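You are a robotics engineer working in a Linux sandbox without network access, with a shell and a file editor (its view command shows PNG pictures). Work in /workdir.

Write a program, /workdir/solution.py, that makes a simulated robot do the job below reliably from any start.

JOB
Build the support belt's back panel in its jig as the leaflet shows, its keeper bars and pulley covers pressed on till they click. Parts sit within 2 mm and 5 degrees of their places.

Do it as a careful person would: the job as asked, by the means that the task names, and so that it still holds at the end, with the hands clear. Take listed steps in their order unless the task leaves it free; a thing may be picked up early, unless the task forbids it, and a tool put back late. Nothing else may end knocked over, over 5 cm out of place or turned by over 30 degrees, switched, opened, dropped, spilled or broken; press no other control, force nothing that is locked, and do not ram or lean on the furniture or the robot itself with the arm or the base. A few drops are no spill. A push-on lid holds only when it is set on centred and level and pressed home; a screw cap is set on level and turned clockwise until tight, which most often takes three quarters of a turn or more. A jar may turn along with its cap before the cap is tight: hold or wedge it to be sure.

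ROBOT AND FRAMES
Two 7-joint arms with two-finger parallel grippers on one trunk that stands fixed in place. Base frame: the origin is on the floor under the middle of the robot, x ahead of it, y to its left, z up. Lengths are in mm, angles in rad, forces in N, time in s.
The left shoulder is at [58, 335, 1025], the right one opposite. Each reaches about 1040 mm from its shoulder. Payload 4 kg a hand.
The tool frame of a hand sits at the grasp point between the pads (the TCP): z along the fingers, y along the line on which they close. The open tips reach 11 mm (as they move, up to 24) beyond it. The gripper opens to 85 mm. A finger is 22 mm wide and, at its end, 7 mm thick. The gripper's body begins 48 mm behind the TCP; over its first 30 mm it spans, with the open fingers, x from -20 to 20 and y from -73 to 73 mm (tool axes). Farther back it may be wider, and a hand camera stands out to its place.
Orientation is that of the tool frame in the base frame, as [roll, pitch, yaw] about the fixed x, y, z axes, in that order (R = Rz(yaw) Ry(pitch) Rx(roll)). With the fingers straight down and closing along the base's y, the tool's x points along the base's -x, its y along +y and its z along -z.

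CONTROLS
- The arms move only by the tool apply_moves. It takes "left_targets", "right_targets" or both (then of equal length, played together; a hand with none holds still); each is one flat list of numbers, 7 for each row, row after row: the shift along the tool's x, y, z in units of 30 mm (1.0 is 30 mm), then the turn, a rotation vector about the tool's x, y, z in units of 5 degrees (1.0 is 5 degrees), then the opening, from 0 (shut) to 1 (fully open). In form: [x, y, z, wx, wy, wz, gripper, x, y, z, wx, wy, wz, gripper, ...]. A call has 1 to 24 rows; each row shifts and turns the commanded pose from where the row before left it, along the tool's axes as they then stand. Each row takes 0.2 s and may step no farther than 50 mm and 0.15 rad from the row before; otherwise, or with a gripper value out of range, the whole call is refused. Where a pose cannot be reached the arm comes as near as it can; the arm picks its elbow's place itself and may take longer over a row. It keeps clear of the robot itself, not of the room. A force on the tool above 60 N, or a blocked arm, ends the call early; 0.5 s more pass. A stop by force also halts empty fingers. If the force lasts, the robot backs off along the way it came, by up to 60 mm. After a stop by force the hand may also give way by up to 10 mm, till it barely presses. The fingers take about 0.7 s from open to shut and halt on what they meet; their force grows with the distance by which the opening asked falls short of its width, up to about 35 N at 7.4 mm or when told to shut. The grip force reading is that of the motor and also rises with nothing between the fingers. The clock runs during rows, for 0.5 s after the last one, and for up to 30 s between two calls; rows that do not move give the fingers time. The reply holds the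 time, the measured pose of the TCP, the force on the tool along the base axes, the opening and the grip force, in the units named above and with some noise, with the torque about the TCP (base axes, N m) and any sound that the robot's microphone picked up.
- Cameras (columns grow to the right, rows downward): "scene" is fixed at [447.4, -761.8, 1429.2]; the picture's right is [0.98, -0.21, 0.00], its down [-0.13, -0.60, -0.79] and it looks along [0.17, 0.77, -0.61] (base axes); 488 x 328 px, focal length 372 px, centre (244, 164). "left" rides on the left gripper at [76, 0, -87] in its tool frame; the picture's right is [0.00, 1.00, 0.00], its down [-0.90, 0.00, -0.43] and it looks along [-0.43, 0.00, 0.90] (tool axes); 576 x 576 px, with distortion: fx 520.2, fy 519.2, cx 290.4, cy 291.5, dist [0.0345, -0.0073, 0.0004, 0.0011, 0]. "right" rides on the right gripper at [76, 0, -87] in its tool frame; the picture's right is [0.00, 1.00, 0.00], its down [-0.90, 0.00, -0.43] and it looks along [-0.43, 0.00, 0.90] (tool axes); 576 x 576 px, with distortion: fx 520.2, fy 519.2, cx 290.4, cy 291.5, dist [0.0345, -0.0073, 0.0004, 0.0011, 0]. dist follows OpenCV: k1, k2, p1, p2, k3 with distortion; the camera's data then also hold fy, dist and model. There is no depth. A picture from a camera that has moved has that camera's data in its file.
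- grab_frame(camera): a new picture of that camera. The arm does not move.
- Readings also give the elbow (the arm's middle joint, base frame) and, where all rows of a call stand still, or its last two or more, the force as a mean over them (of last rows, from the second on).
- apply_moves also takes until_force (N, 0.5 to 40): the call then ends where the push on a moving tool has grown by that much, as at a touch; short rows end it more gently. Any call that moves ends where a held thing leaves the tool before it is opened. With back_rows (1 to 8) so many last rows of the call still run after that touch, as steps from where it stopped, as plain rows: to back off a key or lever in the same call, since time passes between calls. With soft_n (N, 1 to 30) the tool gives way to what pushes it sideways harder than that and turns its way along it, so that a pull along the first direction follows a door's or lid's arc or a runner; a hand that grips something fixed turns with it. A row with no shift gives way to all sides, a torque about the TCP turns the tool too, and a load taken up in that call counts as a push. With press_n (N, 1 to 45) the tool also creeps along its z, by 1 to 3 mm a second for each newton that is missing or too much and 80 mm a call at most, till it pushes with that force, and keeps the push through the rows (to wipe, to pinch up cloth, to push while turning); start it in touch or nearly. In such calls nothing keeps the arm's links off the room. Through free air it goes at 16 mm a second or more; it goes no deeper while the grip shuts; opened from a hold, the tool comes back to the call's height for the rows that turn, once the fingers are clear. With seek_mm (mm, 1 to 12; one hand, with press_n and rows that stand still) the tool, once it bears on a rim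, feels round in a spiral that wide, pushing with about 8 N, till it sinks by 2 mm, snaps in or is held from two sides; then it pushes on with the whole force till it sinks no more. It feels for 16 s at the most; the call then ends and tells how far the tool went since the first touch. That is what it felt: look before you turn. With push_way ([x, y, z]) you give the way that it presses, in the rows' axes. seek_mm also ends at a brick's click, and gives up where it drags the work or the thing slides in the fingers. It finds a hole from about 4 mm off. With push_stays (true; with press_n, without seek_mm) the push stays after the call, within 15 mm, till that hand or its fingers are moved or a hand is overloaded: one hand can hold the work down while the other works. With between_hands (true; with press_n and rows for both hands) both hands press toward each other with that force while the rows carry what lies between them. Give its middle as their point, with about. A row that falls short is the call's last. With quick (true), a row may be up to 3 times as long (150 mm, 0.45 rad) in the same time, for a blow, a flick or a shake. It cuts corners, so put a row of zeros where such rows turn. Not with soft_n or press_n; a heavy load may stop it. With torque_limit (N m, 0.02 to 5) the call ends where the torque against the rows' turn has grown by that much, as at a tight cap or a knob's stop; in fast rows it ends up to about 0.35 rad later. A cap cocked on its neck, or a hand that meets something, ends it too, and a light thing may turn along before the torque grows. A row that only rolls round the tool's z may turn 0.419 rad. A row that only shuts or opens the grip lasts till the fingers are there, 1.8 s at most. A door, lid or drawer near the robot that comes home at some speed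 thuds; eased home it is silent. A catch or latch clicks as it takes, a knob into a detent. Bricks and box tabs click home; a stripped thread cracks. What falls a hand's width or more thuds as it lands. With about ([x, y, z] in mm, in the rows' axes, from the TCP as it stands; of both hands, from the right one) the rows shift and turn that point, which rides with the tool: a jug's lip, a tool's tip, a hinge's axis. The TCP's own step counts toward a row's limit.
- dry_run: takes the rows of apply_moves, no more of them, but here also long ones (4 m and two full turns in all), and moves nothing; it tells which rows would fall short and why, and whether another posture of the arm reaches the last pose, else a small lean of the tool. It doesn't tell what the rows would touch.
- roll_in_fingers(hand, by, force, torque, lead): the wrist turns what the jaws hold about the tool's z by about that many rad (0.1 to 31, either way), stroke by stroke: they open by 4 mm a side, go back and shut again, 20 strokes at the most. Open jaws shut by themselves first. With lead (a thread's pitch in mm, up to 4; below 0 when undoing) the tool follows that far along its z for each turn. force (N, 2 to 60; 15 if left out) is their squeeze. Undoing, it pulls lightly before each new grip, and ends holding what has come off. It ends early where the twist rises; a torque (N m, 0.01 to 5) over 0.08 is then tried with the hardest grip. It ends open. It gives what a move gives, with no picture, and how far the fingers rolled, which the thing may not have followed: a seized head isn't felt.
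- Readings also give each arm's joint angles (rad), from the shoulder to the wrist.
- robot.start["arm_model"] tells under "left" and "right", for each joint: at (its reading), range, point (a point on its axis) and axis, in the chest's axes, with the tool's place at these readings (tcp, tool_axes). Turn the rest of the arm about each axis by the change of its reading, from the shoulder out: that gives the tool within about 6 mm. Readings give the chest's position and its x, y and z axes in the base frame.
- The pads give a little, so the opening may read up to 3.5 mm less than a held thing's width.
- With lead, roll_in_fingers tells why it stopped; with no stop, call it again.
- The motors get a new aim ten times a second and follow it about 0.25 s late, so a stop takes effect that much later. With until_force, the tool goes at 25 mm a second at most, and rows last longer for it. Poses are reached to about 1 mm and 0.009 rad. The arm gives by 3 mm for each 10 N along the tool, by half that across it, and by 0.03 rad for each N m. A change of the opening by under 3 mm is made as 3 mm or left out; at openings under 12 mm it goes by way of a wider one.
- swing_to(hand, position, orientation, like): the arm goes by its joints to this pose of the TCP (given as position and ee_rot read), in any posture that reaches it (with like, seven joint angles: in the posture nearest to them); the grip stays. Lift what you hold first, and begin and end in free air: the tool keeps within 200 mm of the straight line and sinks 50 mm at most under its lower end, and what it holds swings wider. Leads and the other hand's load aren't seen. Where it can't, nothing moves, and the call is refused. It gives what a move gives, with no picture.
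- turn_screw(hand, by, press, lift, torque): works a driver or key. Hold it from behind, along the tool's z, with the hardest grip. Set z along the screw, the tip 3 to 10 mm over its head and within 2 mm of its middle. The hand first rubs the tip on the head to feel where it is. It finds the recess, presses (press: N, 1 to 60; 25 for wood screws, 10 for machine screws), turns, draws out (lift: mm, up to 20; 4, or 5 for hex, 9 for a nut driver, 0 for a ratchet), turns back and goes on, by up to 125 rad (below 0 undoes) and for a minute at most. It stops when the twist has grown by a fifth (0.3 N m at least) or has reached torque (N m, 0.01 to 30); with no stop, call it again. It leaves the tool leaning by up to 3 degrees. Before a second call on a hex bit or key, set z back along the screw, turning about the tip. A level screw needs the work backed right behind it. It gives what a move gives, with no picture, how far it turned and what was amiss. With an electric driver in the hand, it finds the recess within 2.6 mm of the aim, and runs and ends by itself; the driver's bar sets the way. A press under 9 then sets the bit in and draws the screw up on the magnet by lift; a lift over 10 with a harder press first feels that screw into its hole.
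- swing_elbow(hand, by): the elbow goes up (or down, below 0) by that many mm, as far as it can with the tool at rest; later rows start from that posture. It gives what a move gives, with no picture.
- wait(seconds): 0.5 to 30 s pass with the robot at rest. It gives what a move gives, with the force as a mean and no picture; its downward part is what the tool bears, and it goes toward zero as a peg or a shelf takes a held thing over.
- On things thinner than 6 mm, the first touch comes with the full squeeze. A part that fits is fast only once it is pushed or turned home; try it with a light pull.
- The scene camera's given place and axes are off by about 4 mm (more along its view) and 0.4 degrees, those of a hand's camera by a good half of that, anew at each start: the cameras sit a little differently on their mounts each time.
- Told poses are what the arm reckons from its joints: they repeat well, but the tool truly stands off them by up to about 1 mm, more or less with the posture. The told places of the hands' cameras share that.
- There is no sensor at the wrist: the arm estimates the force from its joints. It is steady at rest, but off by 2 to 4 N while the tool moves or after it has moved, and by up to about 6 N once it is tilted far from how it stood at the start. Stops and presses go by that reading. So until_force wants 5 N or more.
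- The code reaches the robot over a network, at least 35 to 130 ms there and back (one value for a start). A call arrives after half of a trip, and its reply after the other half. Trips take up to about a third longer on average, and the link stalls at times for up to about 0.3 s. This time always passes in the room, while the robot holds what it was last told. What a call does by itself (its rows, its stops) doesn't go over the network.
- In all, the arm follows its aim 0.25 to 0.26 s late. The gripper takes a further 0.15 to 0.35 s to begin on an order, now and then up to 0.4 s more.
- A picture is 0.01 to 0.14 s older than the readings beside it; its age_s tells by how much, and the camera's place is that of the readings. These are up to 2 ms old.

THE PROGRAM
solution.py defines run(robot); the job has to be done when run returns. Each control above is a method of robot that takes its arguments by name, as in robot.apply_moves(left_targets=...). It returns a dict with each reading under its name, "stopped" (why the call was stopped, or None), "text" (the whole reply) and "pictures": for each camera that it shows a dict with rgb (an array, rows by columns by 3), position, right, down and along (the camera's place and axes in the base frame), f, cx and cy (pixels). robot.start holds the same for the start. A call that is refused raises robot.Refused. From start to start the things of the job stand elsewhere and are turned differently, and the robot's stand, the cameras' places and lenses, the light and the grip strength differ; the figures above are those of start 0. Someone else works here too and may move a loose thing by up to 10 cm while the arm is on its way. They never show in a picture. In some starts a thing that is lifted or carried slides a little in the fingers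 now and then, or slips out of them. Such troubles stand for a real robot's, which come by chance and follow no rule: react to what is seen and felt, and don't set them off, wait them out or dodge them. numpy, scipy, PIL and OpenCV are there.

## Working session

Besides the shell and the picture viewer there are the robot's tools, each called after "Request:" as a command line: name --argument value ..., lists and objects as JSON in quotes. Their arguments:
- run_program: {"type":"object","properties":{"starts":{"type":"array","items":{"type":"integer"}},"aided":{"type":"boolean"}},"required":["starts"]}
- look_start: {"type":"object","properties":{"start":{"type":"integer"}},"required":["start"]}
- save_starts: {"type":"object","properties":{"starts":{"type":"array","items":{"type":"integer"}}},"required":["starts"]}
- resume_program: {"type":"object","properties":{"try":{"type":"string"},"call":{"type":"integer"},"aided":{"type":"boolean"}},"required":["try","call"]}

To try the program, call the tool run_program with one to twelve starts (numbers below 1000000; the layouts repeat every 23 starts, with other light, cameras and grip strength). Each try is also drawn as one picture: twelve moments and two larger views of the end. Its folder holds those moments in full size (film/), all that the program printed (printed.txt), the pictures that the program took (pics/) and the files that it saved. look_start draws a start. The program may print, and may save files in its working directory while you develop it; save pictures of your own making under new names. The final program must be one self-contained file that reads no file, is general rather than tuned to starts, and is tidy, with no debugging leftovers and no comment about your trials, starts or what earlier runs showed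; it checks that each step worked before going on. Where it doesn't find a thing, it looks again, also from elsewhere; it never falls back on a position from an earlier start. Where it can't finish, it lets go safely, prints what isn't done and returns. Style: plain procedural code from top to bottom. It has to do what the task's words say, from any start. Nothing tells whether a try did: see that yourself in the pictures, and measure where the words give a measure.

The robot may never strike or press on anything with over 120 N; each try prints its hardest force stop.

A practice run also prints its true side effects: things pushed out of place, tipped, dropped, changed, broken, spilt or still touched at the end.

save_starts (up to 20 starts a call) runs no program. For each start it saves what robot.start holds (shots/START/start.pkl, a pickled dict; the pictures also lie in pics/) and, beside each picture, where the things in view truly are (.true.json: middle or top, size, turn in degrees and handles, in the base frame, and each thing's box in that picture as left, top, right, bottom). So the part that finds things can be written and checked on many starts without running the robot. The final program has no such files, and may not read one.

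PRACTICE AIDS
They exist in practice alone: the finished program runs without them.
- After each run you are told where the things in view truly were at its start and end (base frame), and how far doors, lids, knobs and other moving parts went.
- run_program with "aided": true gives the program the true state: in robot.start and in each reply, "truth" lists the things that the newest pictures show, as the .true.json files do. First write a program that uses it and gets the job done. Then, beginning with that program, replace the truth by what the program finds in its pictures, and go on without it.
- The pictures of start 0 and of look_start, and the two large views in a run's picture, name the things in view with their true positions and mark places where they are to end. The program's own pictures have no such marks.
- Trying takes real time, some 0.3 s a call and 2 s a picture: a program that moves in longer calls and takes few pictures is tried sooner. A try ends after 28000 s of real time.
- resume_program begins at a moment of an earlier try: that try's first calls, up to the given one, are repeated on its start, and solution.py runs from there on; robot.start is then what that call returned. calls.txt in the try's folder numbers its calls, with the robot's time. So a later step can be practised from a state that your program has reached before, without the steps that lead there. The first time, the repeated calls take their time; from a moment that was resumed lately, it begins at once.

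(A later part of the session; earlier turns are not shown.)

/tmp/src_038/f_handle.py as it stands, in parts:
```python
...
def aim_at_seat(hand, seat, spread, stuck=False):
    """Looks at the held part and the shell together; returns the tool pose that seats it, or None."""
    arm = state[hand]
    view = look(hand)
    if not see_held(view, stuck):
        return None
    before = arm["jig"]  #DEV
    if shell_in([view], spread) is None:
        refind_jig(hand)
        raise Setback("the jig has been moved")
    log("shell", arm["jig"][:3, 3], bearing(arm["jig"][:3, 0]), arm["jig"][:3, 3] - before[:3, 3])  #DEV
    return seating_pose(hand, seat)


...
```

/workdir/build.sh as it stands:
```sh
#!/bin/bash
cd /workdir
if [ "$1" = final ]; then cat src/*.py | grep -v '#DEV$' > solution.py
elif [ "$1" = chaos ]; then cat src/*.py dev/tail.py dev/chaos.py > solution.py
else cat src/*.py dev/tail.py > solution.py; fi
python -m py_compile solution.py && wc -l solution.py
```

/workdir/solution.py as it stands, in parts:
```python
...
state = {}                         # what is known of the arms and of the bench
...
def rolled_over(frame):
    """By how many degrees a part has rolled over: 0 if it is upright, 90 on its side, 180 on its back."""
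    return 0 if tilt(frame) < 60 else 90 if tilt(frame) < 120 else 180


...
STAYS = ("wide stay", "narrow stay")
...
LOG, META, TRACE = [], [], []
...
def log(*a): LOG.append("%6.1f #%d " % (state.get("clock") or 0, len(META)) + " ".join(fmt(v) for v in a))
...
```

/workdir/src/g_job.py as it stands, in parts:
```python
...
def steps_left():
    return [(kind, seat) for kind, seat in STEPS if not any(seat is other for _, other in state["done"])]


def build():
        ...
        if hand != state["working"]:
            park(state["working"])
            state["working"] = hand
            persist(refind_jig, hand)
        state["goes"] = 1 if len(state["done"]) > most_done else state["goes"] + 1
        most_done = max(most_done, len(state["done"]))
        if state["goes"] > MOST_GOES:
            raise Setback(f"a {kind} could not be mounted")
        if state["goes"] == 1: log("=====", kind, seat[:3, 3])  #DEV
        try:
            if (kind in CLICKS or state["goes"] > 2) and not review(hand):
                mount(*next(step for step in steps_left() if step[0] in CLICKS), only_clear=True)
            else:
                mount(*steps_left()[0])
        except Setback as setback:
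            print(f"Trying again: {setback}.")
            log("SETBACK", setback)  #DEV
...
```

```bash
cd /workdir; cp -r src /tmp/src_040; ./build.sh final; grep -n "log(\|TRACE\|DEV\|META\|open(\|pickle\|truth\|CHAOS" solution.py; python3 -m pyflakes solution.py 2>&1 | head; python3 - <<'E'
import ast,re,collections,builtins
src=open('/workdir/solution.py').read(); t=ast.parse(src)
names=collections.Counter(n.id for n in ast.walk(t) if isinstance(n,ast.Name) and isinstance(n.ctx,ast.Load))
for n in t.body:
    if isinstance(n,(ast.FunctionDef,ast.ClassDef)) and not names[n.name]: print('unused',n.name)
    if isinstance(n,ast.Assign):
        for x in ast.walk(n.targets[0]):
            if isinstance(x,ast.Name) and not names[x.id]: print('unused',x.id)
top={n.name for n in t.body if isinstance(n,(ast.FunctionDef,ast.ClassDef))}|{x.id for n in t.body if isinstance(n,ast.Assign) for x in ast.walk(n.targets[0]) if isinstance(x,ast.Name)}|{'np','cv2','Rotation','functools','itertools'}|set(dir(builtins))
for f in t.body:
    if isinstance(f,ast.FunctionDef):
        st={x.id for x in ast.walk(f) if isinstance(x,ast.Name) and isinstance(x.ctx,ast.Store)}|{a.arg for x in ast.walk(f) if isinstance(x,ast.arguments) for a in x.args+x.kwonlyargs+[v for v in (x.vararg,x.kwarg) if v]}|{x.name for x in ast.walk(f) if isinstance(x,ast.ExceptHandler) and x.name}
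        ld={x.id for x in ast.walk(f) if isinstance(x,ast.Name) and isinstance(x.ctx,ast.Load)}
        if st-ld-{'_'}: print(f.name,'never read',st-ld-{'_'})
        if ld-st-top: print(f.name,'undefined',ld-st-top)
print(max(map(len,src.splitlines())), sum(len(l)>130 for l in src.splitlines()))
E
grep -n "#" solution.py | cut -c1-150; sed -n '/the work$/,$p' solution.py
```

```text
1613 solution.py
python3.13: No module named pyflakes
unused run
aim_at_seat never read {'arm'}
build never read {'seat'}
137 7
14:# ---------------------------------------------------------------- the robot
19:REACH = 727.0                      # from the shoulder to the wrist
20:PARKED = np.array([-0.3, 0.25, 0.05, 1.9, -0.28, 0.6, 0.55])      # joint angles of an arm taken aside
24:CAMERA_LEAN = 25.5                 # with the tool leaning by so much, its camera looks straight down
28:state = {}                         # what is known of the arms and of the bench
35:# ---------------------------------------------------------------- geometry
132:# ---------------------------------------------------------------- moving
274:# ---------------------------------------------------------------- the shapes of things
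275:# A shape is a table of points on a thing's edges. Each row holds the point, the normals of the two
276:# faces that meet there, a mix of red, green and blue that is stronger on the thing than beside it,
277:# and the breadth of the second face. An edge whose second face has no breadth shows only from above.
289:STRIP = 1.6                        # the thickness of a stay
427:# ---------------------------------------------------------------- the job
433:# The height in the jig at which a part first meets its slot, posts or pins.
435:# The leaflet's steps in their order: what goes where in the jig's frame.
444:# ---------------------------------------------------------------- seeing
652:# ---------------------------------------------------------------- finding things
654:LEVEL = 0.01                       # a spread in degrees that keeps a fit level
655:BENCH_MIDDLE = np.array([720.0, 0.0, 740.0])       # where the search for the jig begins
656:# What may be mistaken for a hand's parts, in the jig's frame: the leaflet, and the jig's white stops for stays.
891:# ---------------------------------------------------------------- planning grips
894:MAP_SIZE = (720, 1400)             # cells of 1 mm
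895:CARRY = 50.0                       # the height over the table at which parts are carried
1176:# ---------------------------------------------------------------- handling parts
1458:# ---------------------------------------------------------------- the work
1460:MOST_GOES = 15                     # at one step
1461:GOES_OF_A_SEARCH = 4               # what a fruitless search of the whole bench counts for
1472:            nearest = 1 if kind in STAYS else 0        # a stay to the jig, another part to the robot
# ---------------------------------------------------------------- the work

MOST_GOES = 15                     # at one step
GOES_OF_A_SEARCH = 4               # what a fruitless search of the whole bench counts for


def find_and_plan(hand, kind, seat, first_look):
    """Searches for a loose part of a kind, from one place after another; returns it and a grip on it."""
    arm = state[hand]
    asides = [(-30, 305), (-30, 120), (110, 330), (-160, 330), (-30, 480), (-160, 100), (-30, -80)]
    places = [arm["jig"][:3, 3] + (x, y * SIDE[hand], 8) for x, y in asides]
    for place in ([] if first_look is None else [np.r_[first_look[:2], places[0][2]]]) + places:
        parts = [thing for thing in survey(hand, place) if thing["kind"] == kind]
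        if first_look is None:
            nearest = 1 if kind in STAYS else 0        # a stay to the jig, another part to the robot
            parts.sort(key=lambda part: (part["score"] < 0.62, rolled_over(part["pose"]), part["pose"][nearest, 3]))
        else:
            parts.sort(key=lambda part: np.linalg.norm(part["pose"][:2, 3] - first_look[:2]))
        for part in parts:
            if not inspect(hand, part):
                continue
            part = uppermost(hand, part)
            grip = plan_grip(hand, part["kind"], part["pose"], seat, height_map(hand, but=part))
            awkward = len(state["missed"]) > 1 and state["goes"] % 3 == 0
            pull = plan_drag(hand, part, seat) if awkward or not grip else None
            if pull or grip:
                return part, {"drag": pull} if pull else grip
    state["goes"] += GOES_OF_A_SEARCH - 1
    raise Setback(f"no {kind} was found that can be gripped")


def recover(hand):
    """After a setback: lays down what is still held, and lifts the hand clear."""
    arm = state[hand]
    if arm["held"] and abs(arm["gap"] - arm["held"]["width"]) < min(4, 0.7 * arm["held"]["width"]):
        rise(hand)
        try:
            return lay_down(hand)
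        except Setback:
            move(hand, shifted(arm["aim"], -80 * UP), step=3, until_force=6)
    place = arm["tool"][:3, 3]
    let_go(hand)
    return place


def review(hand):
    """Looks over the stays or pulleys that nothing holds down yet; one that is off its seat is to be done again.

    Returns False where a fallen keeper bar or cover has to be taken off them first.
    """
    arm = state[hand]
    clicked = [seat for kind, seat in state["done"] if kind in CLICKS and kind in KINDS[hand]]
    loose = [(kind, seat) for kind, seat in state["done"] if kind in KINDS[hand] and kind not in CLICKS
             and not any(kind in STAYS or abs(seat[1, 3] - lid[1, 3]) < 1 for lid in clicked)]
    if not loose:
        return True
    move(hand, viewpoint(hand, arm["jig"][:3, 3], 340, 0), gap=FULL_GAP)
    view = look(hand)
    found = shell_in([view], 3.0) is not None
    for kind, seat in loose:
        place = arm["jig"] @ seat
        frame, support = fit(SHAPE[kind], place, [view], (1.5, 1.5, 0.3, 0.3, 0.3, 0.5), (4, 3, 2))
        if found and support > 0.65 and np.linalg.norm((frame - place)[:2, 3]) < 1.6:
            continue
        if is_buried(view, kind, place):
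            state["last_seen"] = place[:3, 3]
            return False
        if not is_seated(hand, kind, seat):
            print(f"A {kind} has left its seat.")
            state["done"] = [step for step in state["done"] if step[1] is not seat]
    return True


def mount(kind, seat, only_clear=False):
    """One go at putting a part in its place. Where it only gets the part nearer to that, it notes where it lies."""
    hand = state["working"]
    part, grip = find_and_plan(hand, kind, seat, state.pop("last_seen", None))
    if "drag" in grip:
        drag(hand, *grip["drag"])
        state["last_seen"] = part["pose"][:3, 3] + grip["drag"][1]
        return
    take(hand, part, grip)
    ready = grip["direct"] and part["kind"] == kind and not only_clear
    if rolled_over(part["pose"]) == 180:
        hand_over()
        hand, ready = "right", True
    state["clicked"] = False
    if not (ready and insert(hand, seat)):
        state["last_seen"] = lay_down(hand)
        return
    let_go(hand)
    if kind in CLICKS:
        press_home(hand, kind, seat)
    if is_seated(hand, kind, seat) and (state["clicked"] or kind not in CLICKS):
        state["done"].append((kind, seat))
    else:
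        print(f"The {kind} does not sit right; taking it again.")
        state["last_seen"] = apply(state[hand]["jig"], seat[:3, 3])


def persist(step, hand):
    """Runs a step in which a hand gets its bearings, again after a setback."""
    for _ in range(3):
        try:
            return step(hand)
        except Setback as setback:
            print(f"Trying again: {setback}.")
    raise Setback(f"the {hand} hand could not get its bearings")


def steps_left():
    return [(kind, seat) for kind, seat in STEPS if not any(seat is other for _, other in state["done"])]


def build():
    """Works through the leaflet's steps in their order, with several goes at each."""
    for hand in SIDE:
        park(hand)
    persist(calibrate, "right")
    park("right")
    persist(calibrate, "left")
    state["working"], most_done = "left", -1
    while steps_left():
        kind, seat = steps_left()[0]
        hand = "left" if kind in KINDS["left"] else "right"
        if hand != state["working"]:
            park(state["working"])
            state["working"] = hand
            persist(refind_jig, hand)
        state["goes"] = 1 if len(state["done"]) > most_done else state["goes"] + 1
        most_done = max(most_done, len(state["done"]))
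        if state["goes"] > MOST_GOES:
            raise Setback(f"a {kind} could not be mounted")
        try:
            if (kind in CLICKS or state["goes"] > 2) and not review(hand):
                mount(*next(step for step in steps_left() if step[0] in CLICKS), only_clear=True)
            else:
                mount(*steps_left()[0])
        except Setback as setback:
            print(f"Trying again: {setback}.")
            state["last_seen"] = recover(state["working"])


def run(robot):
    wake(robot)
    try:
        build()
    except (Setback, robot.Refused) as reason:
        print(f"Stopping: {reason}.")
    for hand in SIDE:
        state[hand]["aim"] = state[hand]["tool"].copy()
        if state[hand]["held"]:
            recover(hand)
        park(hand)
    missing = [kind for kind, _ in steps_left()]
    print("Not mounted: " + ", ".join(missing) + "." if missing else "The back panel is built.")
```

```bash
cd /workdir; python3 - <<'E'
def sub(f,a,b):
    s=open(f).read()
    if b in s and a not in s: return
    assert s.count(a)==1,(f,a,s.count(a)); open(f,'w').write(s.replace(a,b))
sub('src/f_handle.py','''returns the tool pose that seats it, or None."""
    arm = state[hand]
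''','''returns the tool pose that seats it, or None."""
    arm = state[hand]  #DEV
''')
sub('src/g_job.py','''        kind, seat = steps_left()[0]
        hand = "left"''','''        kind = steps_left()[0][0]
        hand = "left"''')
sub('src/g_job.py','''log("=====", kind, seat[:3, 3])''','''log("=====", kind, steps_left()[0][1][:3, 3])''')
sub('src/g_job.py','''            nearest = 1 if kind in STAYS else 0        # a stay to the jig, another part to the robot
            parts.sort(key=lambda part: (part["score"] < 0.62, rolled_over(part["pose"]), part["pose"][nearest, 3]))
''','''            # Plain sightings of upright parts come first: the stay nearest the jig, or the part nearest the robot.
            axis = 1 if kind in STAYS else 0
            parts.sort(key=lambda part: (part["score"] < 0.62, rolled_over(part["pose"]), part["pose"][axis, 3]))
''')
E
./build.sh final; grep -c "log(\|TRACE\|DEV\|META\|open(\|pickle\|truth" solution.py; sed -n '/^def aim_at_seat/,/^def seating/p' solution.py; cp solution.py /tmp/final_a.py; md5sum solution.py
```

```text
1613 solution.py
0
def aim_at_seat(hand, seat, spread, stuck=False):
    """Looks at the held part and the shell together; returns the tool pose that seats it, or None."""
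    view = look(hand)
    if not see_held(view, stuck):
        return None
    if shell_in([view], spread) is None:
        refind_jig(hand)
        raise Setback("the jig has been moved")
    return seating_pose(hand, seat)


def seating_pose(hand, seat):
64fd1becec83814de20d7dc4fd19a302  solution.py
```

Request:
run_program --starts '[400,401,402,403,404,405,406,407,408,409,410,411]'

```text
start 400: the program ran to its end; ended at 671 s after 422 calls; force stops 0; side effects: none; picture: runs/041_start400/film.png
truly, at the start (base frame, mm): wide stay middle [609.0, 456.0, 755.0], turned -91.0 degrees; wide stay middle [608.0, 348.0, 755.0], turned -91.0 degrees; narrow stay middle [608.0, 402.0, 755.0], turned -91.0 degrees; narrow stay middle [607.0, 296.0, 755.0], turned -91.0 degrees; lace pulley middle [659.0, -152.0, 752.0], turned -126.0 degrees; lace pulley middle [560.0, -225.0, 752.0], turned 179.0 degrees; lace pulley middle [639.0, -263.0, 752.0], turned -100.0 degrees; lace pulley middle [583.0, -137.0, 752.0], turned 116.0 degrees; keeper bar middle [728.0, 375.0, 752.0], turned -91.0 degrees; pulley cover middle [717.0, -225.0, 752.0], turned -5.0 degrees; keeper bar middle [784.0, 465.0, 752.0], turned 99.0 degrees; pulley cover middle [811.0, -270.0, 752.0], turned -110.0 degrees; pulley board middle [690.0, -228.0, 744.0], turned -95.0 degrees; back shell middle [720.0, 55.0, 760.0], turned -90.0 degrees; panel jig middle [720.0, 55.0, 748.0], turned -90.0 degrees; stay board middle [663.0, 376.0, 744.0], turned -91.0 degrees
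truly, at the end (base frame, mm): wide stay middle [720.0, 74.0, 761.0], turned -91.0 degrees; wide stay middle [719.0, 36.0, 761.0], turned -90.0 degrees; narrow stay middle [720.0, 109.0, 761.0], turned -90.0 degrees; narrow stay middle [719.0, 1.0, 761.0], turned -91.0 degrees; keeper bar middle [789.0, 54.0, 763.0], turned 90.0 degrees; pulley cover middle [721.0, 163.0, 769.0], turned -90.0 degrees; keeper bar middle [651.0, 55.0, 763.0], turned -90.0 degrees; pulley cover middle [719.0, -53.0, 769.0], turned -90.0 degrees; stay board middle [663.0, 376.0, 744.0], turned -91.0 degrees; pulley board middle [690.0, -228.0, 744.0], turned -95.0 degrees
Trying again: the wide stay no longer lies where it did.
The back panel is built.

start 401: the program ran to its end; ended at 661 s after 431 calls; force stops 0; side effects: none; picture: runs/041_start401/film.png
truly, at the start (base frame, mm): wide stay middle [626.0, 450.0, 755.0], turned -95.0 degrees; wide stay middle [617.0, 342.0, 755.0], turned -95.0 degrees; narrow stay middle [600.0, 387.0, 755.0], turned 74.0 degrees; narrow stay middle [612.0, 291.0, 755.0], turned -95.0 degrees; lace pulley middle [591.0, -272.0, 752.0], turned 43.0 degrees; lace pulley middle [677.0, -148.0, 752.0], turned 157.0 degrees; lace pulley middle [540.0, -155.0, 744.0], turned 140.0 degrees; lace pulley middle [756.0, -146.0, 752.0], turned -42.0 degrees; keeper bar middle [739.0, 360.0, 752.0], turned -95.0 degrees; pulley cover middle [810.0, -220.0, 752.0], turned 73.0 degrees; keeper bar middle [790.0, 355.0, 752.0], turned -95.0 degrees; pulley cover middle [726.0, -278.0, 752.0], turned -176.0 degrees; pulley board middle [698.0, -243.0, 744.0], turned -93.0 degrees; stay board middle [674.0, 365.0, 744.0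], turned -95.0 degrees; back shell middle [720.0, 55.0, 760.0], turned -90.0 degrees
truly, at the end (base frame, mm): wide stay middle [720.0, 73.0, 761.0], turned -90.0 degrees; wide stay middle [720.0, 35.0, 761.0], turned -90.0 degrees; narrow stay middle [720.0, 109.0, 761.0], turned 90.0 degrees; narrow stay middle [720.0, 0.0, 761.0], turned -90.0 degrees; keeper bar middle [788.0, 54.0, 763.0], turned 90.0 degrees; keeper bar middle [650.0, 54.0, 763.0], turned 90.0 degrees; pulley cover middle [720.0, 162.0, 769.0], turned -90.0 degrees; stay board middle [674.0, 365.0, 744.0], turned -95.0 degrees; pulley board middle [698.0, -243.0, 744.0], turned -93.0 degrees
Trying again: the wide stay is not between the fingers.
Trying again: the wide stay is not between the fingers.
Trying again: the narrow stay no longer lies where it did.
Trying again: the keeper bar is not between the fingers.
The back panel is built.

start 402: the program ran to its end; ended at 566 s after 382 calls; force stops 0; side effects: none; picture: runs/041_start402/film.png
truly, at the start (base frame, mm): wide stay middle [642.0, 446.0, 755.0], turned -92.0 degrees; wide stay middle [638.0, 338.0, 755.0], turned -92.0 degrees; narrow stay middle [640.0, 392.0, 755.0], turned -92.0 degrees; narrow stay middle [636.0, 286.0, 755.0], turned -92.0 degrees; lace pulley middle [620.0, -149.0, 752.0], turned 116.0 degrees; lace pulley middle [781.0, -136.0, 752.0], turned 152.0 degrees; lace pulley middle [781.0, -196.0, 752.0], turned 31.0 degrees; lace pulley middle [564.0, -121.0, 744.0], turned -95.0 degrees; keeper bar middle [770.0, 443.0, 752.0], turned -94.0 degrees; pulley cover middle [567.0, -280.0, 752.0], turned -161.0 degrees; keeper bar middle [811.0, 359.0, 752.0], turned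 -92.0 degrees; pulley cover middle [762.0, -273.0, 752.0], turned 43.0 degrees; pulley board middle [661.0, -235.0, 744.0], turned -88.0 degrees; stay board middle [694.0, 363.0, 744.0], turned -92.0 degrees
truly, at the end (base frame, mm): wide stay middle [719.0, 73.0, 761.0], turned -90.0 degrees; wide stay middle [720.0, 35.0, 761.0], turned -90.0 degrees; narrow stay middle [719.0, 108.0, 761.0], turned -90.0 degrees; narrow stay middle [719.0, 0.0, 761.0], turned -90.0 degrees; keeper bar middle [788.0, 54.0, 763.0], turned 90.0 degrees; pulley cover middle [719.0, 162.0, 769.0], turned -90.0 degrees; keeper bar middle [650.0, 54.0, 763.0], turned 90.0 degrees; stay board middle [694.0, 363.0, 744.0], turned -92.0 degrees; pulley board middle [661.0, -235.0, 744.0], turned -88.0 degrees
Trying again: the pulley no longer lies where it did.
The back panel is built.

start 403: the program ran to its end; ended at 610 s after 411 calls; force stops 0; side effects: none; picture: runs/041_start403/film.png
truly, at the start (base frame, mm): wide stay middle [616.0, 357.0, 755.0], turned 95.0 degrees; wide stay middle [643.0, 236.0, 755.0], turned -92.0 degrees; narrow stay middle [645.0, 290.0, 755.0], turned -92.0 degrees; narrow stay middle [641.0, 184.0, 755.0], turned -92.0 degrees; lace pulley middle [686.0, -239.0, 752.0], turned -167.0 degrees; lace pulley middle [551.0, -384.0, 752.0], turned 58.0 degrees; lace pulley middle [587.0, -302.0, 752.0], turned -101.0 degrees; lace pulley middle [656.0, -315.0, 752.0], turned 170.0 degrees; keeper bar middle [774.0, 358.0, 752.0], turned 92.0 degrees; pulley cover middle [754.0, -258.0, 752.0], turned 20.0 degrees; keeper bar middle [816.0, 259.0, 752.0], turned -92.0 degrees; pulley cover middle [778.0, -373.0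, 752.0], turned 145.0 degrees; pulley board middle [690.0, -330.0, 744.0], turned -90.0 degrees; back shell middle [720.0, -45.0, 760.0], turned -90.0 degrees; panel jig middle [720.0, -45.0, 748.0], turned -90.0 degrees; stay board middle [699.0, 262.0, 744.0], turned -92.0 degrees
truly, at the end (base frame, mm): wide stay middle [719.0, -27.0, 761.0], turned 90.0 degrees; wide stay middle [719.0, -64.0, 761.0], turned -90.0 degrees; narrow stay middle [719.0, 8.0, 761.0], turned -90.0 degrees; narrow stay middle [719.0, -100.0, 761.0], turned -90.0 degrees; keeper bar middle [788.0, -46.0, 763.0], turned -90.0 degrees; pulley cover middle [719.0, 62.0, 769.0], turned 90.0 degrees; keeper bar middle [650.0, -46.0, 763.0], turned 90.0 degrees; pulley cover middle [719.0, -154.0, 769.0], turned 90.0 degrees; pulley board middle [690.0, -330.0, 744.0], turned -90.0 degrees; stay board middle [699.0, 262.0, 744.0], turned -92.0 degrees
The back panel is built.

start 404: the program ran to its end; ended at 601 s after 402 calls; force stops 0; side effects: none; picture: runs/041_start404/film.png
truly, at the start (base frame, mm): wide stay middle [597.0, 356.0, 754.0], turned 60.0 degrees; wide stay middle [635.0, 227.0, 755.0], turned -90.0 degrees; narrow stay middle [632.0, 263.0, 755.0], turned -93.0 degrees; narrow stay middle [652.0, 143.0, 755.0], turned -96.0 degrees; lace pulley middle [544.0, -255.0, 752.0], turned 130.0 degrees; lace pulley middle [775.0, -317.0, 752.0], turned -37.0 degrees; lace pulley middle [581.0, -348.0, 752.0], turned 157.0 degrees; lace pulley middle [603.0, -237.0, 752.0], turned 9.0 degrees; keeper bar middle [755.0, 255.0, 752.0], turned -90.0 degrees; pulley cover middle [681.0, -366.0, 752.0], turned -129.0 degrees; keeper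 bar middle [845.0, 318.0, 752.0], turned -49.0 degrees; pulley cover middle [743.0, -236.0, 752.0], turned -95.0 degrees; pulley board middle [667.0, -325.0, 744.0], turned -90.0 degrees; stay board middle [690.0, 255.0, 744.0], turned -90.0 degrees; back shell middle [720.0, -45.0, 760.0], turned -90.0 degrees; panel jig middle [720.0, -45.0, 748.0], turned -90.0 degrees
truly, at the end (base frame, mm): wide stay middle [720.0, -26.0, 761.0], turned 90.0 degrees; wide stay middle [719.0, -65.0, 761.0], turned -90.0 degrees; narrow stay middle [719.0, 8.0, 761.0], turned -90.0 degrees; narrow stay middle [719.0, -100.0, 761.0], turned -90.0 degrees; keeper bar middle [788.0, -46.0, 763.0], turned -90.0 degrees; pulley cover middle [719.0, 62.0, 769.0], turned -90.0 degrees; keeper bar middle [650.0, -46.0, 763.0], turned -90.0 degrees; pulley cover middle [719.0, -154.0, 769.0], turned -90.0 degrees; pulley board middle [667.0, -325.0, 744.0], turned -90.0 degrees; stay board middle [690.0, 255.0, 744.0], turned -90.0 degrees
The narrow stay does not sit right; taking it again.
The back panel is built.

start 405: the program ran to its end; ended at 698 s after 462 calls; force stops 0; side effects: none; picture: runs/041_start405/film.png
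truly, at the start (base frame, mm): wide stay middle [617.0, 307.0, 755.0], turned -87.0 degrees; wide stay middle [696.0, 94.0, 749.0], turned 91.0 degrees; narrow stay middle [620.0, 253.0, 755.0], turned -87.0 degrees; narrow stay middle [625.0, 147.0, 755.0], turned -87.0 degrees; lace pulley middle [625.0, -303.0, 752.0], turned 115.0 degrees; lace pulley middle [576.0, -258.0, 744.0], turned -90.0 degrees; lace pulley middle [552.0, -367.0, 752.0], turned -118.0 degrees; lace pulley middle [546.0, -315.0, 750.0], turned -23.0 degrees; keeper bar middle [741.0, 234.0, 752.0], turned -87.0 degrees; pulley cover middle [797.0, -309.0, 752.0], turned 179.0 degrees; keeper bar middle [815.0, 312.0, 752.0], turned 99.0 degrees; pulley cover middle [640.0, -410.0, 752.0], turned -96.0 degrees; pulley board middle [690.0, -380.0, 744.0], turned -90.0 degrees; stay board middle [676.0, 230.0, 744.0], turned -87.0 degrees; back shell middle [720.0, -95.0, 760.0], turned -90.0 degrees; panel jig middle [720.0, -95.0, 748.0], turned -90.0 degrees
truly, at the end (base frame, mm): wide stay middle [719.0, -114.0, 761.0], turned -90.0 degrees; wide stay middle [720.0, -76.0, 761.0], turned -90.0 degrees; narrow stay middle [719.0, -41.0, 761.0], turned -90.0 degrees; narrow stay middle [719.0, -148.0, 761.0], turned -90.0 degrees; keeper bar middle [788.0, -95.0, 763.0], turned -90.0 degrees; pulley cover middle [719.0, -203.0, 769.0], turned 90.0 degrees; keeper bar middle [650.0, -95.0, 763.0], turned 90.0 degrees; pulley board middle [690.0, -380.0, 744.0], turned -90.0 degrees; stay board middle [676.0, 230.0, 744.0], turned -87.0 degrees
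Trying again: the pulley is not between the fingers.
Trying again: the pulley is not between the fingers.
Trying again: the pulley is not between the fingers.
The back panel is built.

start 406: the program ran to its end; ended at 556 s after 372 calls; force stops 0; side effects: none; picture: runs/041_start406/film.png
truly, at the start (base frame, mm): wide stay middle [638.0, 297.0, 755.0], turned -90.0 degrees; wide stay middle [637.0, 189.0, 755.0], turned -90.0 degrees; narrow stay middle [638.0, 243.0, 755.0], turned -90.0 degrees; narrow stay middle [651.0, 117.0, 755.0], turned 82.0 degrees; lace pulley middle [683.0, -416.0, 752.0], turned 48.0 degrees; lace pulley middle [609.0, -416.0, 752.0], turned 99.0 degrees; lace pulley middle [708.0, -319.0, 752.0], turned -75.0 degrees; lace pulley middle [600.0, -325.0, 752.0], turned -132.0 degrees; keeper bar middle [757.0, 216.0, 752.0], turned -90.0 degrees; pulley cover middle [785.0, -332.0, 752.0], turned 142.0 degrees; keeper bar middle [792.0, 286.0, 752.0], turned -91.0 degrees; pulley cover middle [777.0, -434.0, 752.0], turned -83.0 degrees; stay board middle [692.0, 216.0, 744.0], turned -90.0 degrees; back shell middle [720.0, -95.0, 760.0], turned -90.0 degrees; panel jig middle [720.0, -95.0, 748.0], turned -90.0 degrees; pulley board middle [698.0, -402.0, 744.0], turned -83.0 degrees
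truly, at the end (base frame, mm): wide stay middle [719.0, -77.0, 761.0], turned -90.0 degrees; wide stay middle [719.0, -114.0, 761.0], turned -90.0 degrees; narrow stay middle [719.0, -42.0, 761.0], turned -90.0 degrees; narrow stay middle [719.0, -150.0, 761.0], turned 90.0 degrees; keeper bar middle [788.0, -95.0, 763.0], turned -90.0 degrees; pulley cover middle [719.0, -203.0, 769.0], turned 90.0 degrees; keeper bar middle [650.0, -95.0, 763.0], turned -90.0 degrees; pulley cover middle [719.0, 13.0, 769.0], turned -90.0 degrees; pulley board middle [698.0, -402.0, 744.0], turned -83.0 degrees; stay board middle [692.0, 216.0, 744.0], turned -90.0 degrees
The back panel is built.

start 407: the program ran to its end; ended at 616 s after 414 calls; force stops 0; side effects: none; picture: runs/041_start407/film.png
truly, at the start (base frame, mm): wide stay middle [635.0, 359.0, 755.0], turned -89.0 degrees; wide stay middle [638.0, 251.0, 755.0], turned -89.0 degrees; narrow stay middle [636.0, 305.0, 755.0], turned -89.0 degrees; narrow stay middle [656.0, 173.0, 755.0], turned -76.0 degrees; lace pulley middle [542.0, -225.0, 749.0], turned 3.0 degrees; lace pulley middle [600.0, -235.0, 752.0], turned 126.0 degrees; lace pulley middle [553.0, -352.0, 752.0], turned 51.0 degrees; lace pulley middle [685.0, -363.0, 752.0], turned 92.0 degrees; keeper bar middle [757.0, 282.0, 752.0], turned -89.0 degrees; pulley cover middle [802.0, -269.0, 752.0], turned -17.0 degrees; keeper bar middle [838.0, 352.0, 752.0], turned -83.0 degrees; pulley cover middle [747.0, -372.0, 752.0], turned 166.0 degrees; pulley board middle [690.0, -330.0, 744.0], turned -90.0 degrees; stay board middle [692.0, 280.0, 744.0], turned -89.0 degrees
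truly, at the end (base frame, mm): wide stay middle [719.0, -26.0, 761.0], turned -90.0 degrees; wide stay middle [720.0, -64.0, 761.0], turned -90.0 degrees; narrow stay middle [720.0, 9.0, 761.0], turned -90.0 degrees; narrow stay middle [719.0, -99.0, 761.0], turned -90.0 degrees; keeper bar middle [788.0, -45.0, 763.0], turned -90.0 degrees; pulley cover middle [719.0, -153.0, 769.0], turned -90.0 degrees; keeper bar middle [650.0, -45.0, 763.0], turned -90.0 degrees; pulley cover middle [720.0, 63.0, 769.0], turned 90.0 degrees; pulley board middle [690.0, -330.0, 744.0], turned -90.0 degrees; stay board middle [692.0, 280.0, 744.0], turned -89.0 degrees
Trying again: the wide stay no longer lies where it did.
The back panel is built.

start 408: the program ran to its end; ended at 607 s after 405 calls; force stops 0; side effects: none; picture: runs/041_start408/film.png
truly, at the start (base frame, mm): wide stay middle [659.0, 408.0, 755.0], turned 78.0 degrees; wide stay middle [635.0, 277.0, 755.0], turned -90.0 degrees; narrow stay middle [635.0, 331.0, 755.0], turned -90.0 degrees; narrow stay middle [635.0, 225.0, 755.0], turned -90.0 degrees; lace pulley middle [560.0, -321.0, 752.0], turned 149.0 degrees; lace pulley middle [593.0, -210.0, 752.0], turned -151.0 degrees; lace pulley middle [632.0, -314.0, 752.0], turned -39.0 degrees; lace pulley middle [788.0, -188.0, 752.0], turned -5.0 degrees; keeper bar middle [748.0, 277.0, 752.0], turned -81.0 degrees; pulley cover middle [678.0, -208.0, 752.0], turned 13.0 degrees; keeper bar middle [824.0, 400.0, 752.0], turned -107.0 degrees; pulley cover middle [763.0, -258.0, 752.0], turned 13.0 degrees; pulley board middle [690.0, -280.0, 744.0], turned -90.0 degrees; back shell middle [720.0, 5.0, 760.0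], turned -90.0 degrees; panel jig middle [720.0, 5.0, 748.0], turned -90.0 degrees; stay board middle [690.0, 305.0, 744.0], turned -90.0 degrees
truly, at the end (base frame, mm): wide stay middle [720.0, 24.0, 761.0], turned 90.0 degrees; wide stay middle [720.0, -14.0, 761.0], turned -90.0 degrees; narrow stay middle [720.0, 59.0, 761.0], turned -90.0 degrees; narrow stay middle [720.0, -49.0, 761.0], turned -90.0 degrees; keeper bar middle [788.0, 5.0, 763.0], turned -90.0 degrees; pulley cover middle [720.0, 113.0, 769.0], turned 90.0 degrees; keeper bar middle [650.0, 5.0, 763.0], turned 90.0 degrees; pulley cover middle [719.0, -103.0, 769.0], turned 90.0 degrees; stay board middle [690.0, 305.0, 744.0], turned -90.0 degrees; pulley board middle [690.0, -280.0, 744.0], turned -90.0 degrees
Trying again: the pulley no longer lies where it did.
Trying again: the cover is not between the fingers.
The back panel is built.

start 409: the program ran to its end; ended at 598 s after 389 calls; force stops 0; side effects: none; picture: runs/041_start409/film.png
truly, at the start (base frame, mm): wide stay middle [621.0, 296.0, 755.0], turned -86.0 degrees; wide stay middle [628.0, 188.0, 755.0], turned -86.0 degrees; narrow stay middle [624.0, 242.0, 755.0], turned -86.0 degrees; narrow stay middle [642.0, 150.0, 755.0], turned 88.0 degrees; lace pulley middle [793.0, -305.0, 752.0], turned 87.0 degrees; lace pulley middle [552.0, -359.0, 752.0], turned 38.0 degrees; lace pulley middle [813.0, -379.0, 752.0], turned -29.0 degrees; lace pulley middle [643.0, -305.0, 752.0], turned 180.0 degrees; keeper bar middle [746.0, 224.0, 752.0], turned -86.0 degrees; pulley cover middle [588.0, -423.0, 752.0], turned 61.0 degrees; keeper bar middle [798.0, 227.0, 752.0], turned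 -86.0 degrees; pulley cover middle [723.0, -322.0, 752.0], turned -15.0 degrees; pulley board middle [690.0, -394.0, 744.0], turned -91.0 degrees; stay board middle [681.0, 219.0, 744.0], turned -86.0 degrees; back shell middle [720.0, -95.0, 760.0], turned -90.0 degrees
truly, at the end (base frame, mm): wide stay middle [720.0, -77.0, 761.0], turned -90.0 degrees; wide stay middle [719.0, -115.0, 761.0], turned -90.0 degrees; narrow stay middle [719.0, -42.0, 761.0], turned -90.0 degrees; narrow stay middle [719.0, -150.0, 761.0], turned 90.0 degrees; keeper bar middle [788.0, -96.0, 763.0], turned -90.0 degrees; keeper bar middle [650.0, -96.0, 763.0], turned -90.0 degrees; pulley cover middle [719.0, -204.0, 769.0], turned -90.0 degrees; pulley board middle [690.0, -394.0, 744.0], turned -91.0 degrees; stay board middle [681.0, 219.0, 744.0], turned -86.0 degrees
The back panel is built.

start 410: the program ran to its end; ended at 659 s after 433 calls; force stops 0; side effects: none; picture: runs/041_start410/film.png
truly, at the start (base frame, mm): wide stay middle [651.0, 340.0, 755.0], turned -92.0 degrees; wide stay middle [648.0, 232.0, 755.0], turned -92.0 degrees; narrow stay middle [650.0, 286.0, 755.0], turned -92.0 degrees; narrow stay middle [665.0, 157.0, 755.0], turned -106.0 degrees; lace pulley middle [606.0, -345.0, 752.0], turned 126.0 degrees; lace pulley middle [755.0, -230.0, 752.0], turned 7.0 degrees; lace pulley middle [714.0, -279.0, 752.0], turned 133.0 degrees; lace pulley middle [612.0, -258.0, 752.0], turned 114.0 degrees; keeper bar middle [769.0, 257.0, 752.0], turned -92.0 degrees; pulley cover middle [540.0, -265.0, 751.0], turned -31.0 degrees; keeper bar middle [821.0, 256.0, 752.0], turned -92.0 degrees; pulley cover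 middle [717.0, -358.0, 752.0], turned -165.0 degrees; pulley board middle [681.0, -325.0, 744.0], turned -92.0 degrees; back shell middle [720.0, -45.0, 760.0], turned -90.0 degrees; panel jig middle [720.0, -45.0, 748.0], turned -90.0 degrees
truly, at the end (base frame, mm): wide stay middle [719.0, -27.0, 761.0], turned -90.0 degrees; wide stay middle [720.0, -65.0, 761.0], turned -90.0 degrees; narrow stay middle [720.0, 8.0, 761.0], turned -90.0 degrees; narrow stay middle [719.0, -100.0, 761.0], turned -90.0 degrees; lace pulley middle [698.0, -154.0, 759.0], turned 7.0 degrees; keeper bar middle [788.0, -46.0, 763.0], turned -90.0 degrees; pulley cover middle [719.0, 62.0, 769.0], turned -90.0 degrees; keeper bar middle [650.0, -46.0, 763.0], turned 90.0 degrees; pulley cover middle [719.0, -154.0, 769.0], turned -90.0 degrees; pulley board middle [681.0, -325.0, 744.0], turned -92.0 degrees; stay board middle [704.0, 259.0, 744.0], turned -92.0 degrees
Trying again: the narrow stay no longer lies where it did.
Trying again: the cover is not between the fingers.
The back panel is built.

start 411: the program ran to its end; ended at 636 s after 398 calls; force stops 0; side effects: none; picture: runs/041_start411/film.png
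truly, at the start (base frame, mm): wide stay middle [618.0, 438.0, 755.0], turned -89.0 degrees; wide stay middle [620.0, 331.0, 755.0], turned -89.0 degrees; narrow stay middle [619.0, 385.0, 755.0], turned -89.0 degrees; narrow stay middle [620.0, 279.0, 755.0], turned -89.0 degrees; lace pulley middle [667.0, -157.0, 752.0], turned 171.0 degrees; lace pulley middle [544.0, -165.0, 744.0], turned 44.0 degrees; lace pulley middle [581.0, -117.0, 744.0], turned 79.0 degrees; lace pulley middle [745.0, -156.0, 752.0], turned -85.0 degrees; keeper bar middle [739.0, 360.0, 752.0], turned -89.0 degrees; pulley cover middle [608.0, -280.0, 752.0], turned -144.0 degrees; keeper bar middle [824.0, 416.0, 752.0], turned -119.0 degrees; pulley cover middle [733.0, -276.0, 752.0], turned -133.0 degrees; stay board middle [674.0, 359.0, 744.0], turned -89.0 degrees; pulley board middle [701.0, -247.0, 744.0], turned -87.0 degrees; back shell middle [720.0, 55.0, 760.0], turned -90.0 degrees; panel jig middle [720.0, 55.0, 748.0], turned -90.0 degrees
truly, at the end (base frame, mm): wide stay middle [720.0, 73.0, 761.0], turned -90.0 degrees; wide stay middle [719.0, 35.0, 761.0], turned -90.0 degrees; narrow stay middle [719.0, 108.0, 761.0], turned -90.0 degrees; narrow stay middle [719.0, 0.0, 761.0], turned -90.0 degrees; keeper bar middle [789.0, 54.0, 763.0], turned 90.0 degrees; keeper bar middle [651.0, 54.0, 763.0], turned 90.0 degrees; pulley cover middle [719.0, -54.0, 769.0], turned -90.0 degrees; stay board middle [674.0, 359.0, 744.0], turned -89.0 degrees; pulley board middle [701.0, -247.0, 744.0], turned -87.0 degrees
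Trying again: the narrow stay no longer lies where it did.
The back panel is built.
```

```bash
cd /workdir; md5sum solution.py; ls runs/041_start401 runs/041_start401/film; ls runs/041_start401/pics | tail -8; ls runs/041_start401/pics | wc -l; tail -3 runs/041_start401/calls.txt; f=$(ls runs/041_start401/pics/*.json | tail -1); cat $f | head -c 700
```

```text
64fd1becec83814de20d7dc4fd19a302  solution.py
runs/041_start401:
calls.txt
film
film.png
pics
printed.txt
solution.py

runs/041_start401/film:
00_0s.png
01_23s.png
02_48s.png
03_89s.png
04_119s.png
05_155s.png
06_197s.png
07_259s.png
08_322s.png
09_454s.png
10_562s.png
11_661s.png
459_right.json
459_right.png
461_right.json
461_right.png
473_right.json
473_right.png
475_right.json
475_right.png
266
429 657.3 s grab_frame
430 658.3 s apply_moves
431 661.2 s apply_moves
{"position": [719.5, -93.4, 989.2], "right": [0.3338, -0.9426, -0.0028], "down": [-0.9426, -0.3338, 0.0028], "along": [-0.0036, 0.0016, -1.0], "f": 520.2, "cx": 290.4, "cy": 291.5, "fy": 519.2, "dist": [0.0345, -0.0073, 0.0004, 0.0011, 0], "model": "radial", "age_s": 0.092}
```

View /workdir/runs/041_start405/film.png

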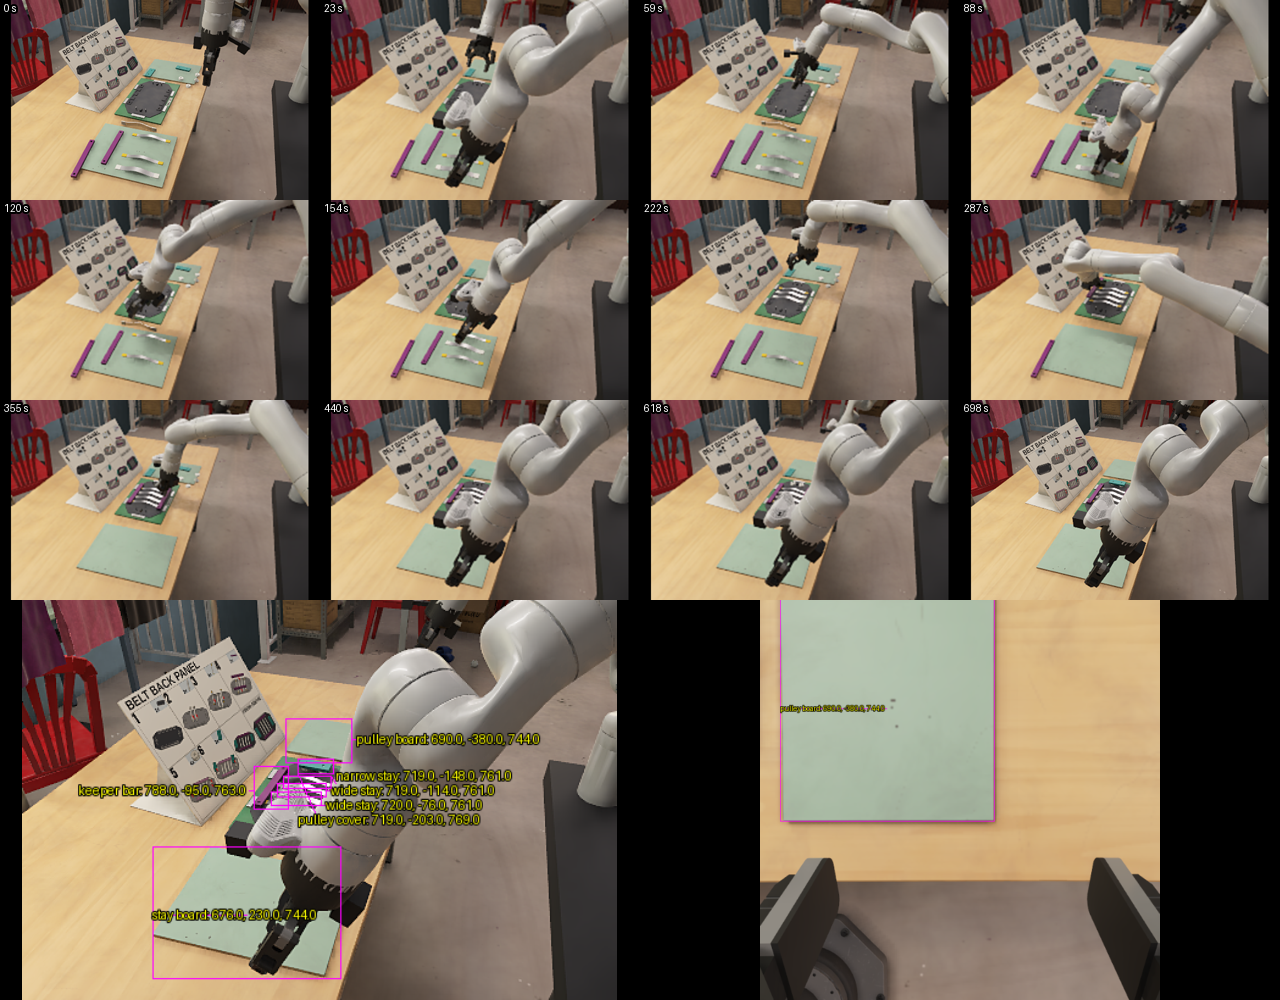

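```bash
cd /workdir && md5sum solution.py && ls runs | tail -15 && ls runs/041_start405 && ls runs/041_start405/pics | head -100 && cat runs/041_start405/printed.txt
```

```text
64fd1becec83814de20d7dc4fd19a302  solution.py
039_start336
039_start337
040_start337
041_start400
041_start401
041_start402
041_start403
041_start404
041_start405
041_start406
041_start407
041_start408
041_start409
041_start410
041_start411
calls.txt
film
film.png
pics
printed.txt
solution.py
000_left.json
000_left.png
000_right.json
000_right.png
000_scene.json
000_scene.png
010_right.json
010_right.png
012_right.json
012_right.png
015_right.json
015_right.png
017_right.json
017_right.png
020_right.json
020_right.png
022_right.json
022_right.png
035_left.json
035_left.png
037_left.json
037_left.png
040_left.json
040_left.png
042_left.json
042_left.png
045_left.json
045_left.png
047_left.json
047_left.png
057_left.json
057_left.png
060_left.json
060_left.png
062_left.json
062_left.png
064_left.json
064_left.png
072_left.json
072_left.png
074_left.json
074_left.png
081_left.json
081_left.png
083_left.json
083_left.png
086_left.json
086_left.png
089_left.json
089_left.png
091_left.json
091_left.png
093_left.json
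093_left.png
108_left.json
108_left.png
111_left.json
111_left.png
113_left.json
113_left.png
115_left.json
115_left.png
122_left.json
122_left.png
124_left.json
124_left.png
128_left.json
128_left.png
131_left.json
131_left.png
138_left.json
138_left.png
140_left.json
140_left.png
142_left.json
142_left.png
145_left.json
145_left.png
147_left.json
147_left.png
149_left.json
149_left.png
156_left.json
156_left.png
158_left.json
158_left.png
164_left.json
164_left.png
167_left.json
167_left.png
169_left.json
169_left.png
171_left.json
171_left.png
173_left.json
173_left.png
176_left.json
176_left.png
182_left.json
182_left.png
Trying again: the pulley is not between the fingers.
Trying again: the pulley is not between the fingers.
Trying again: the pulley is not between the fingers.
The back panel is built.
```

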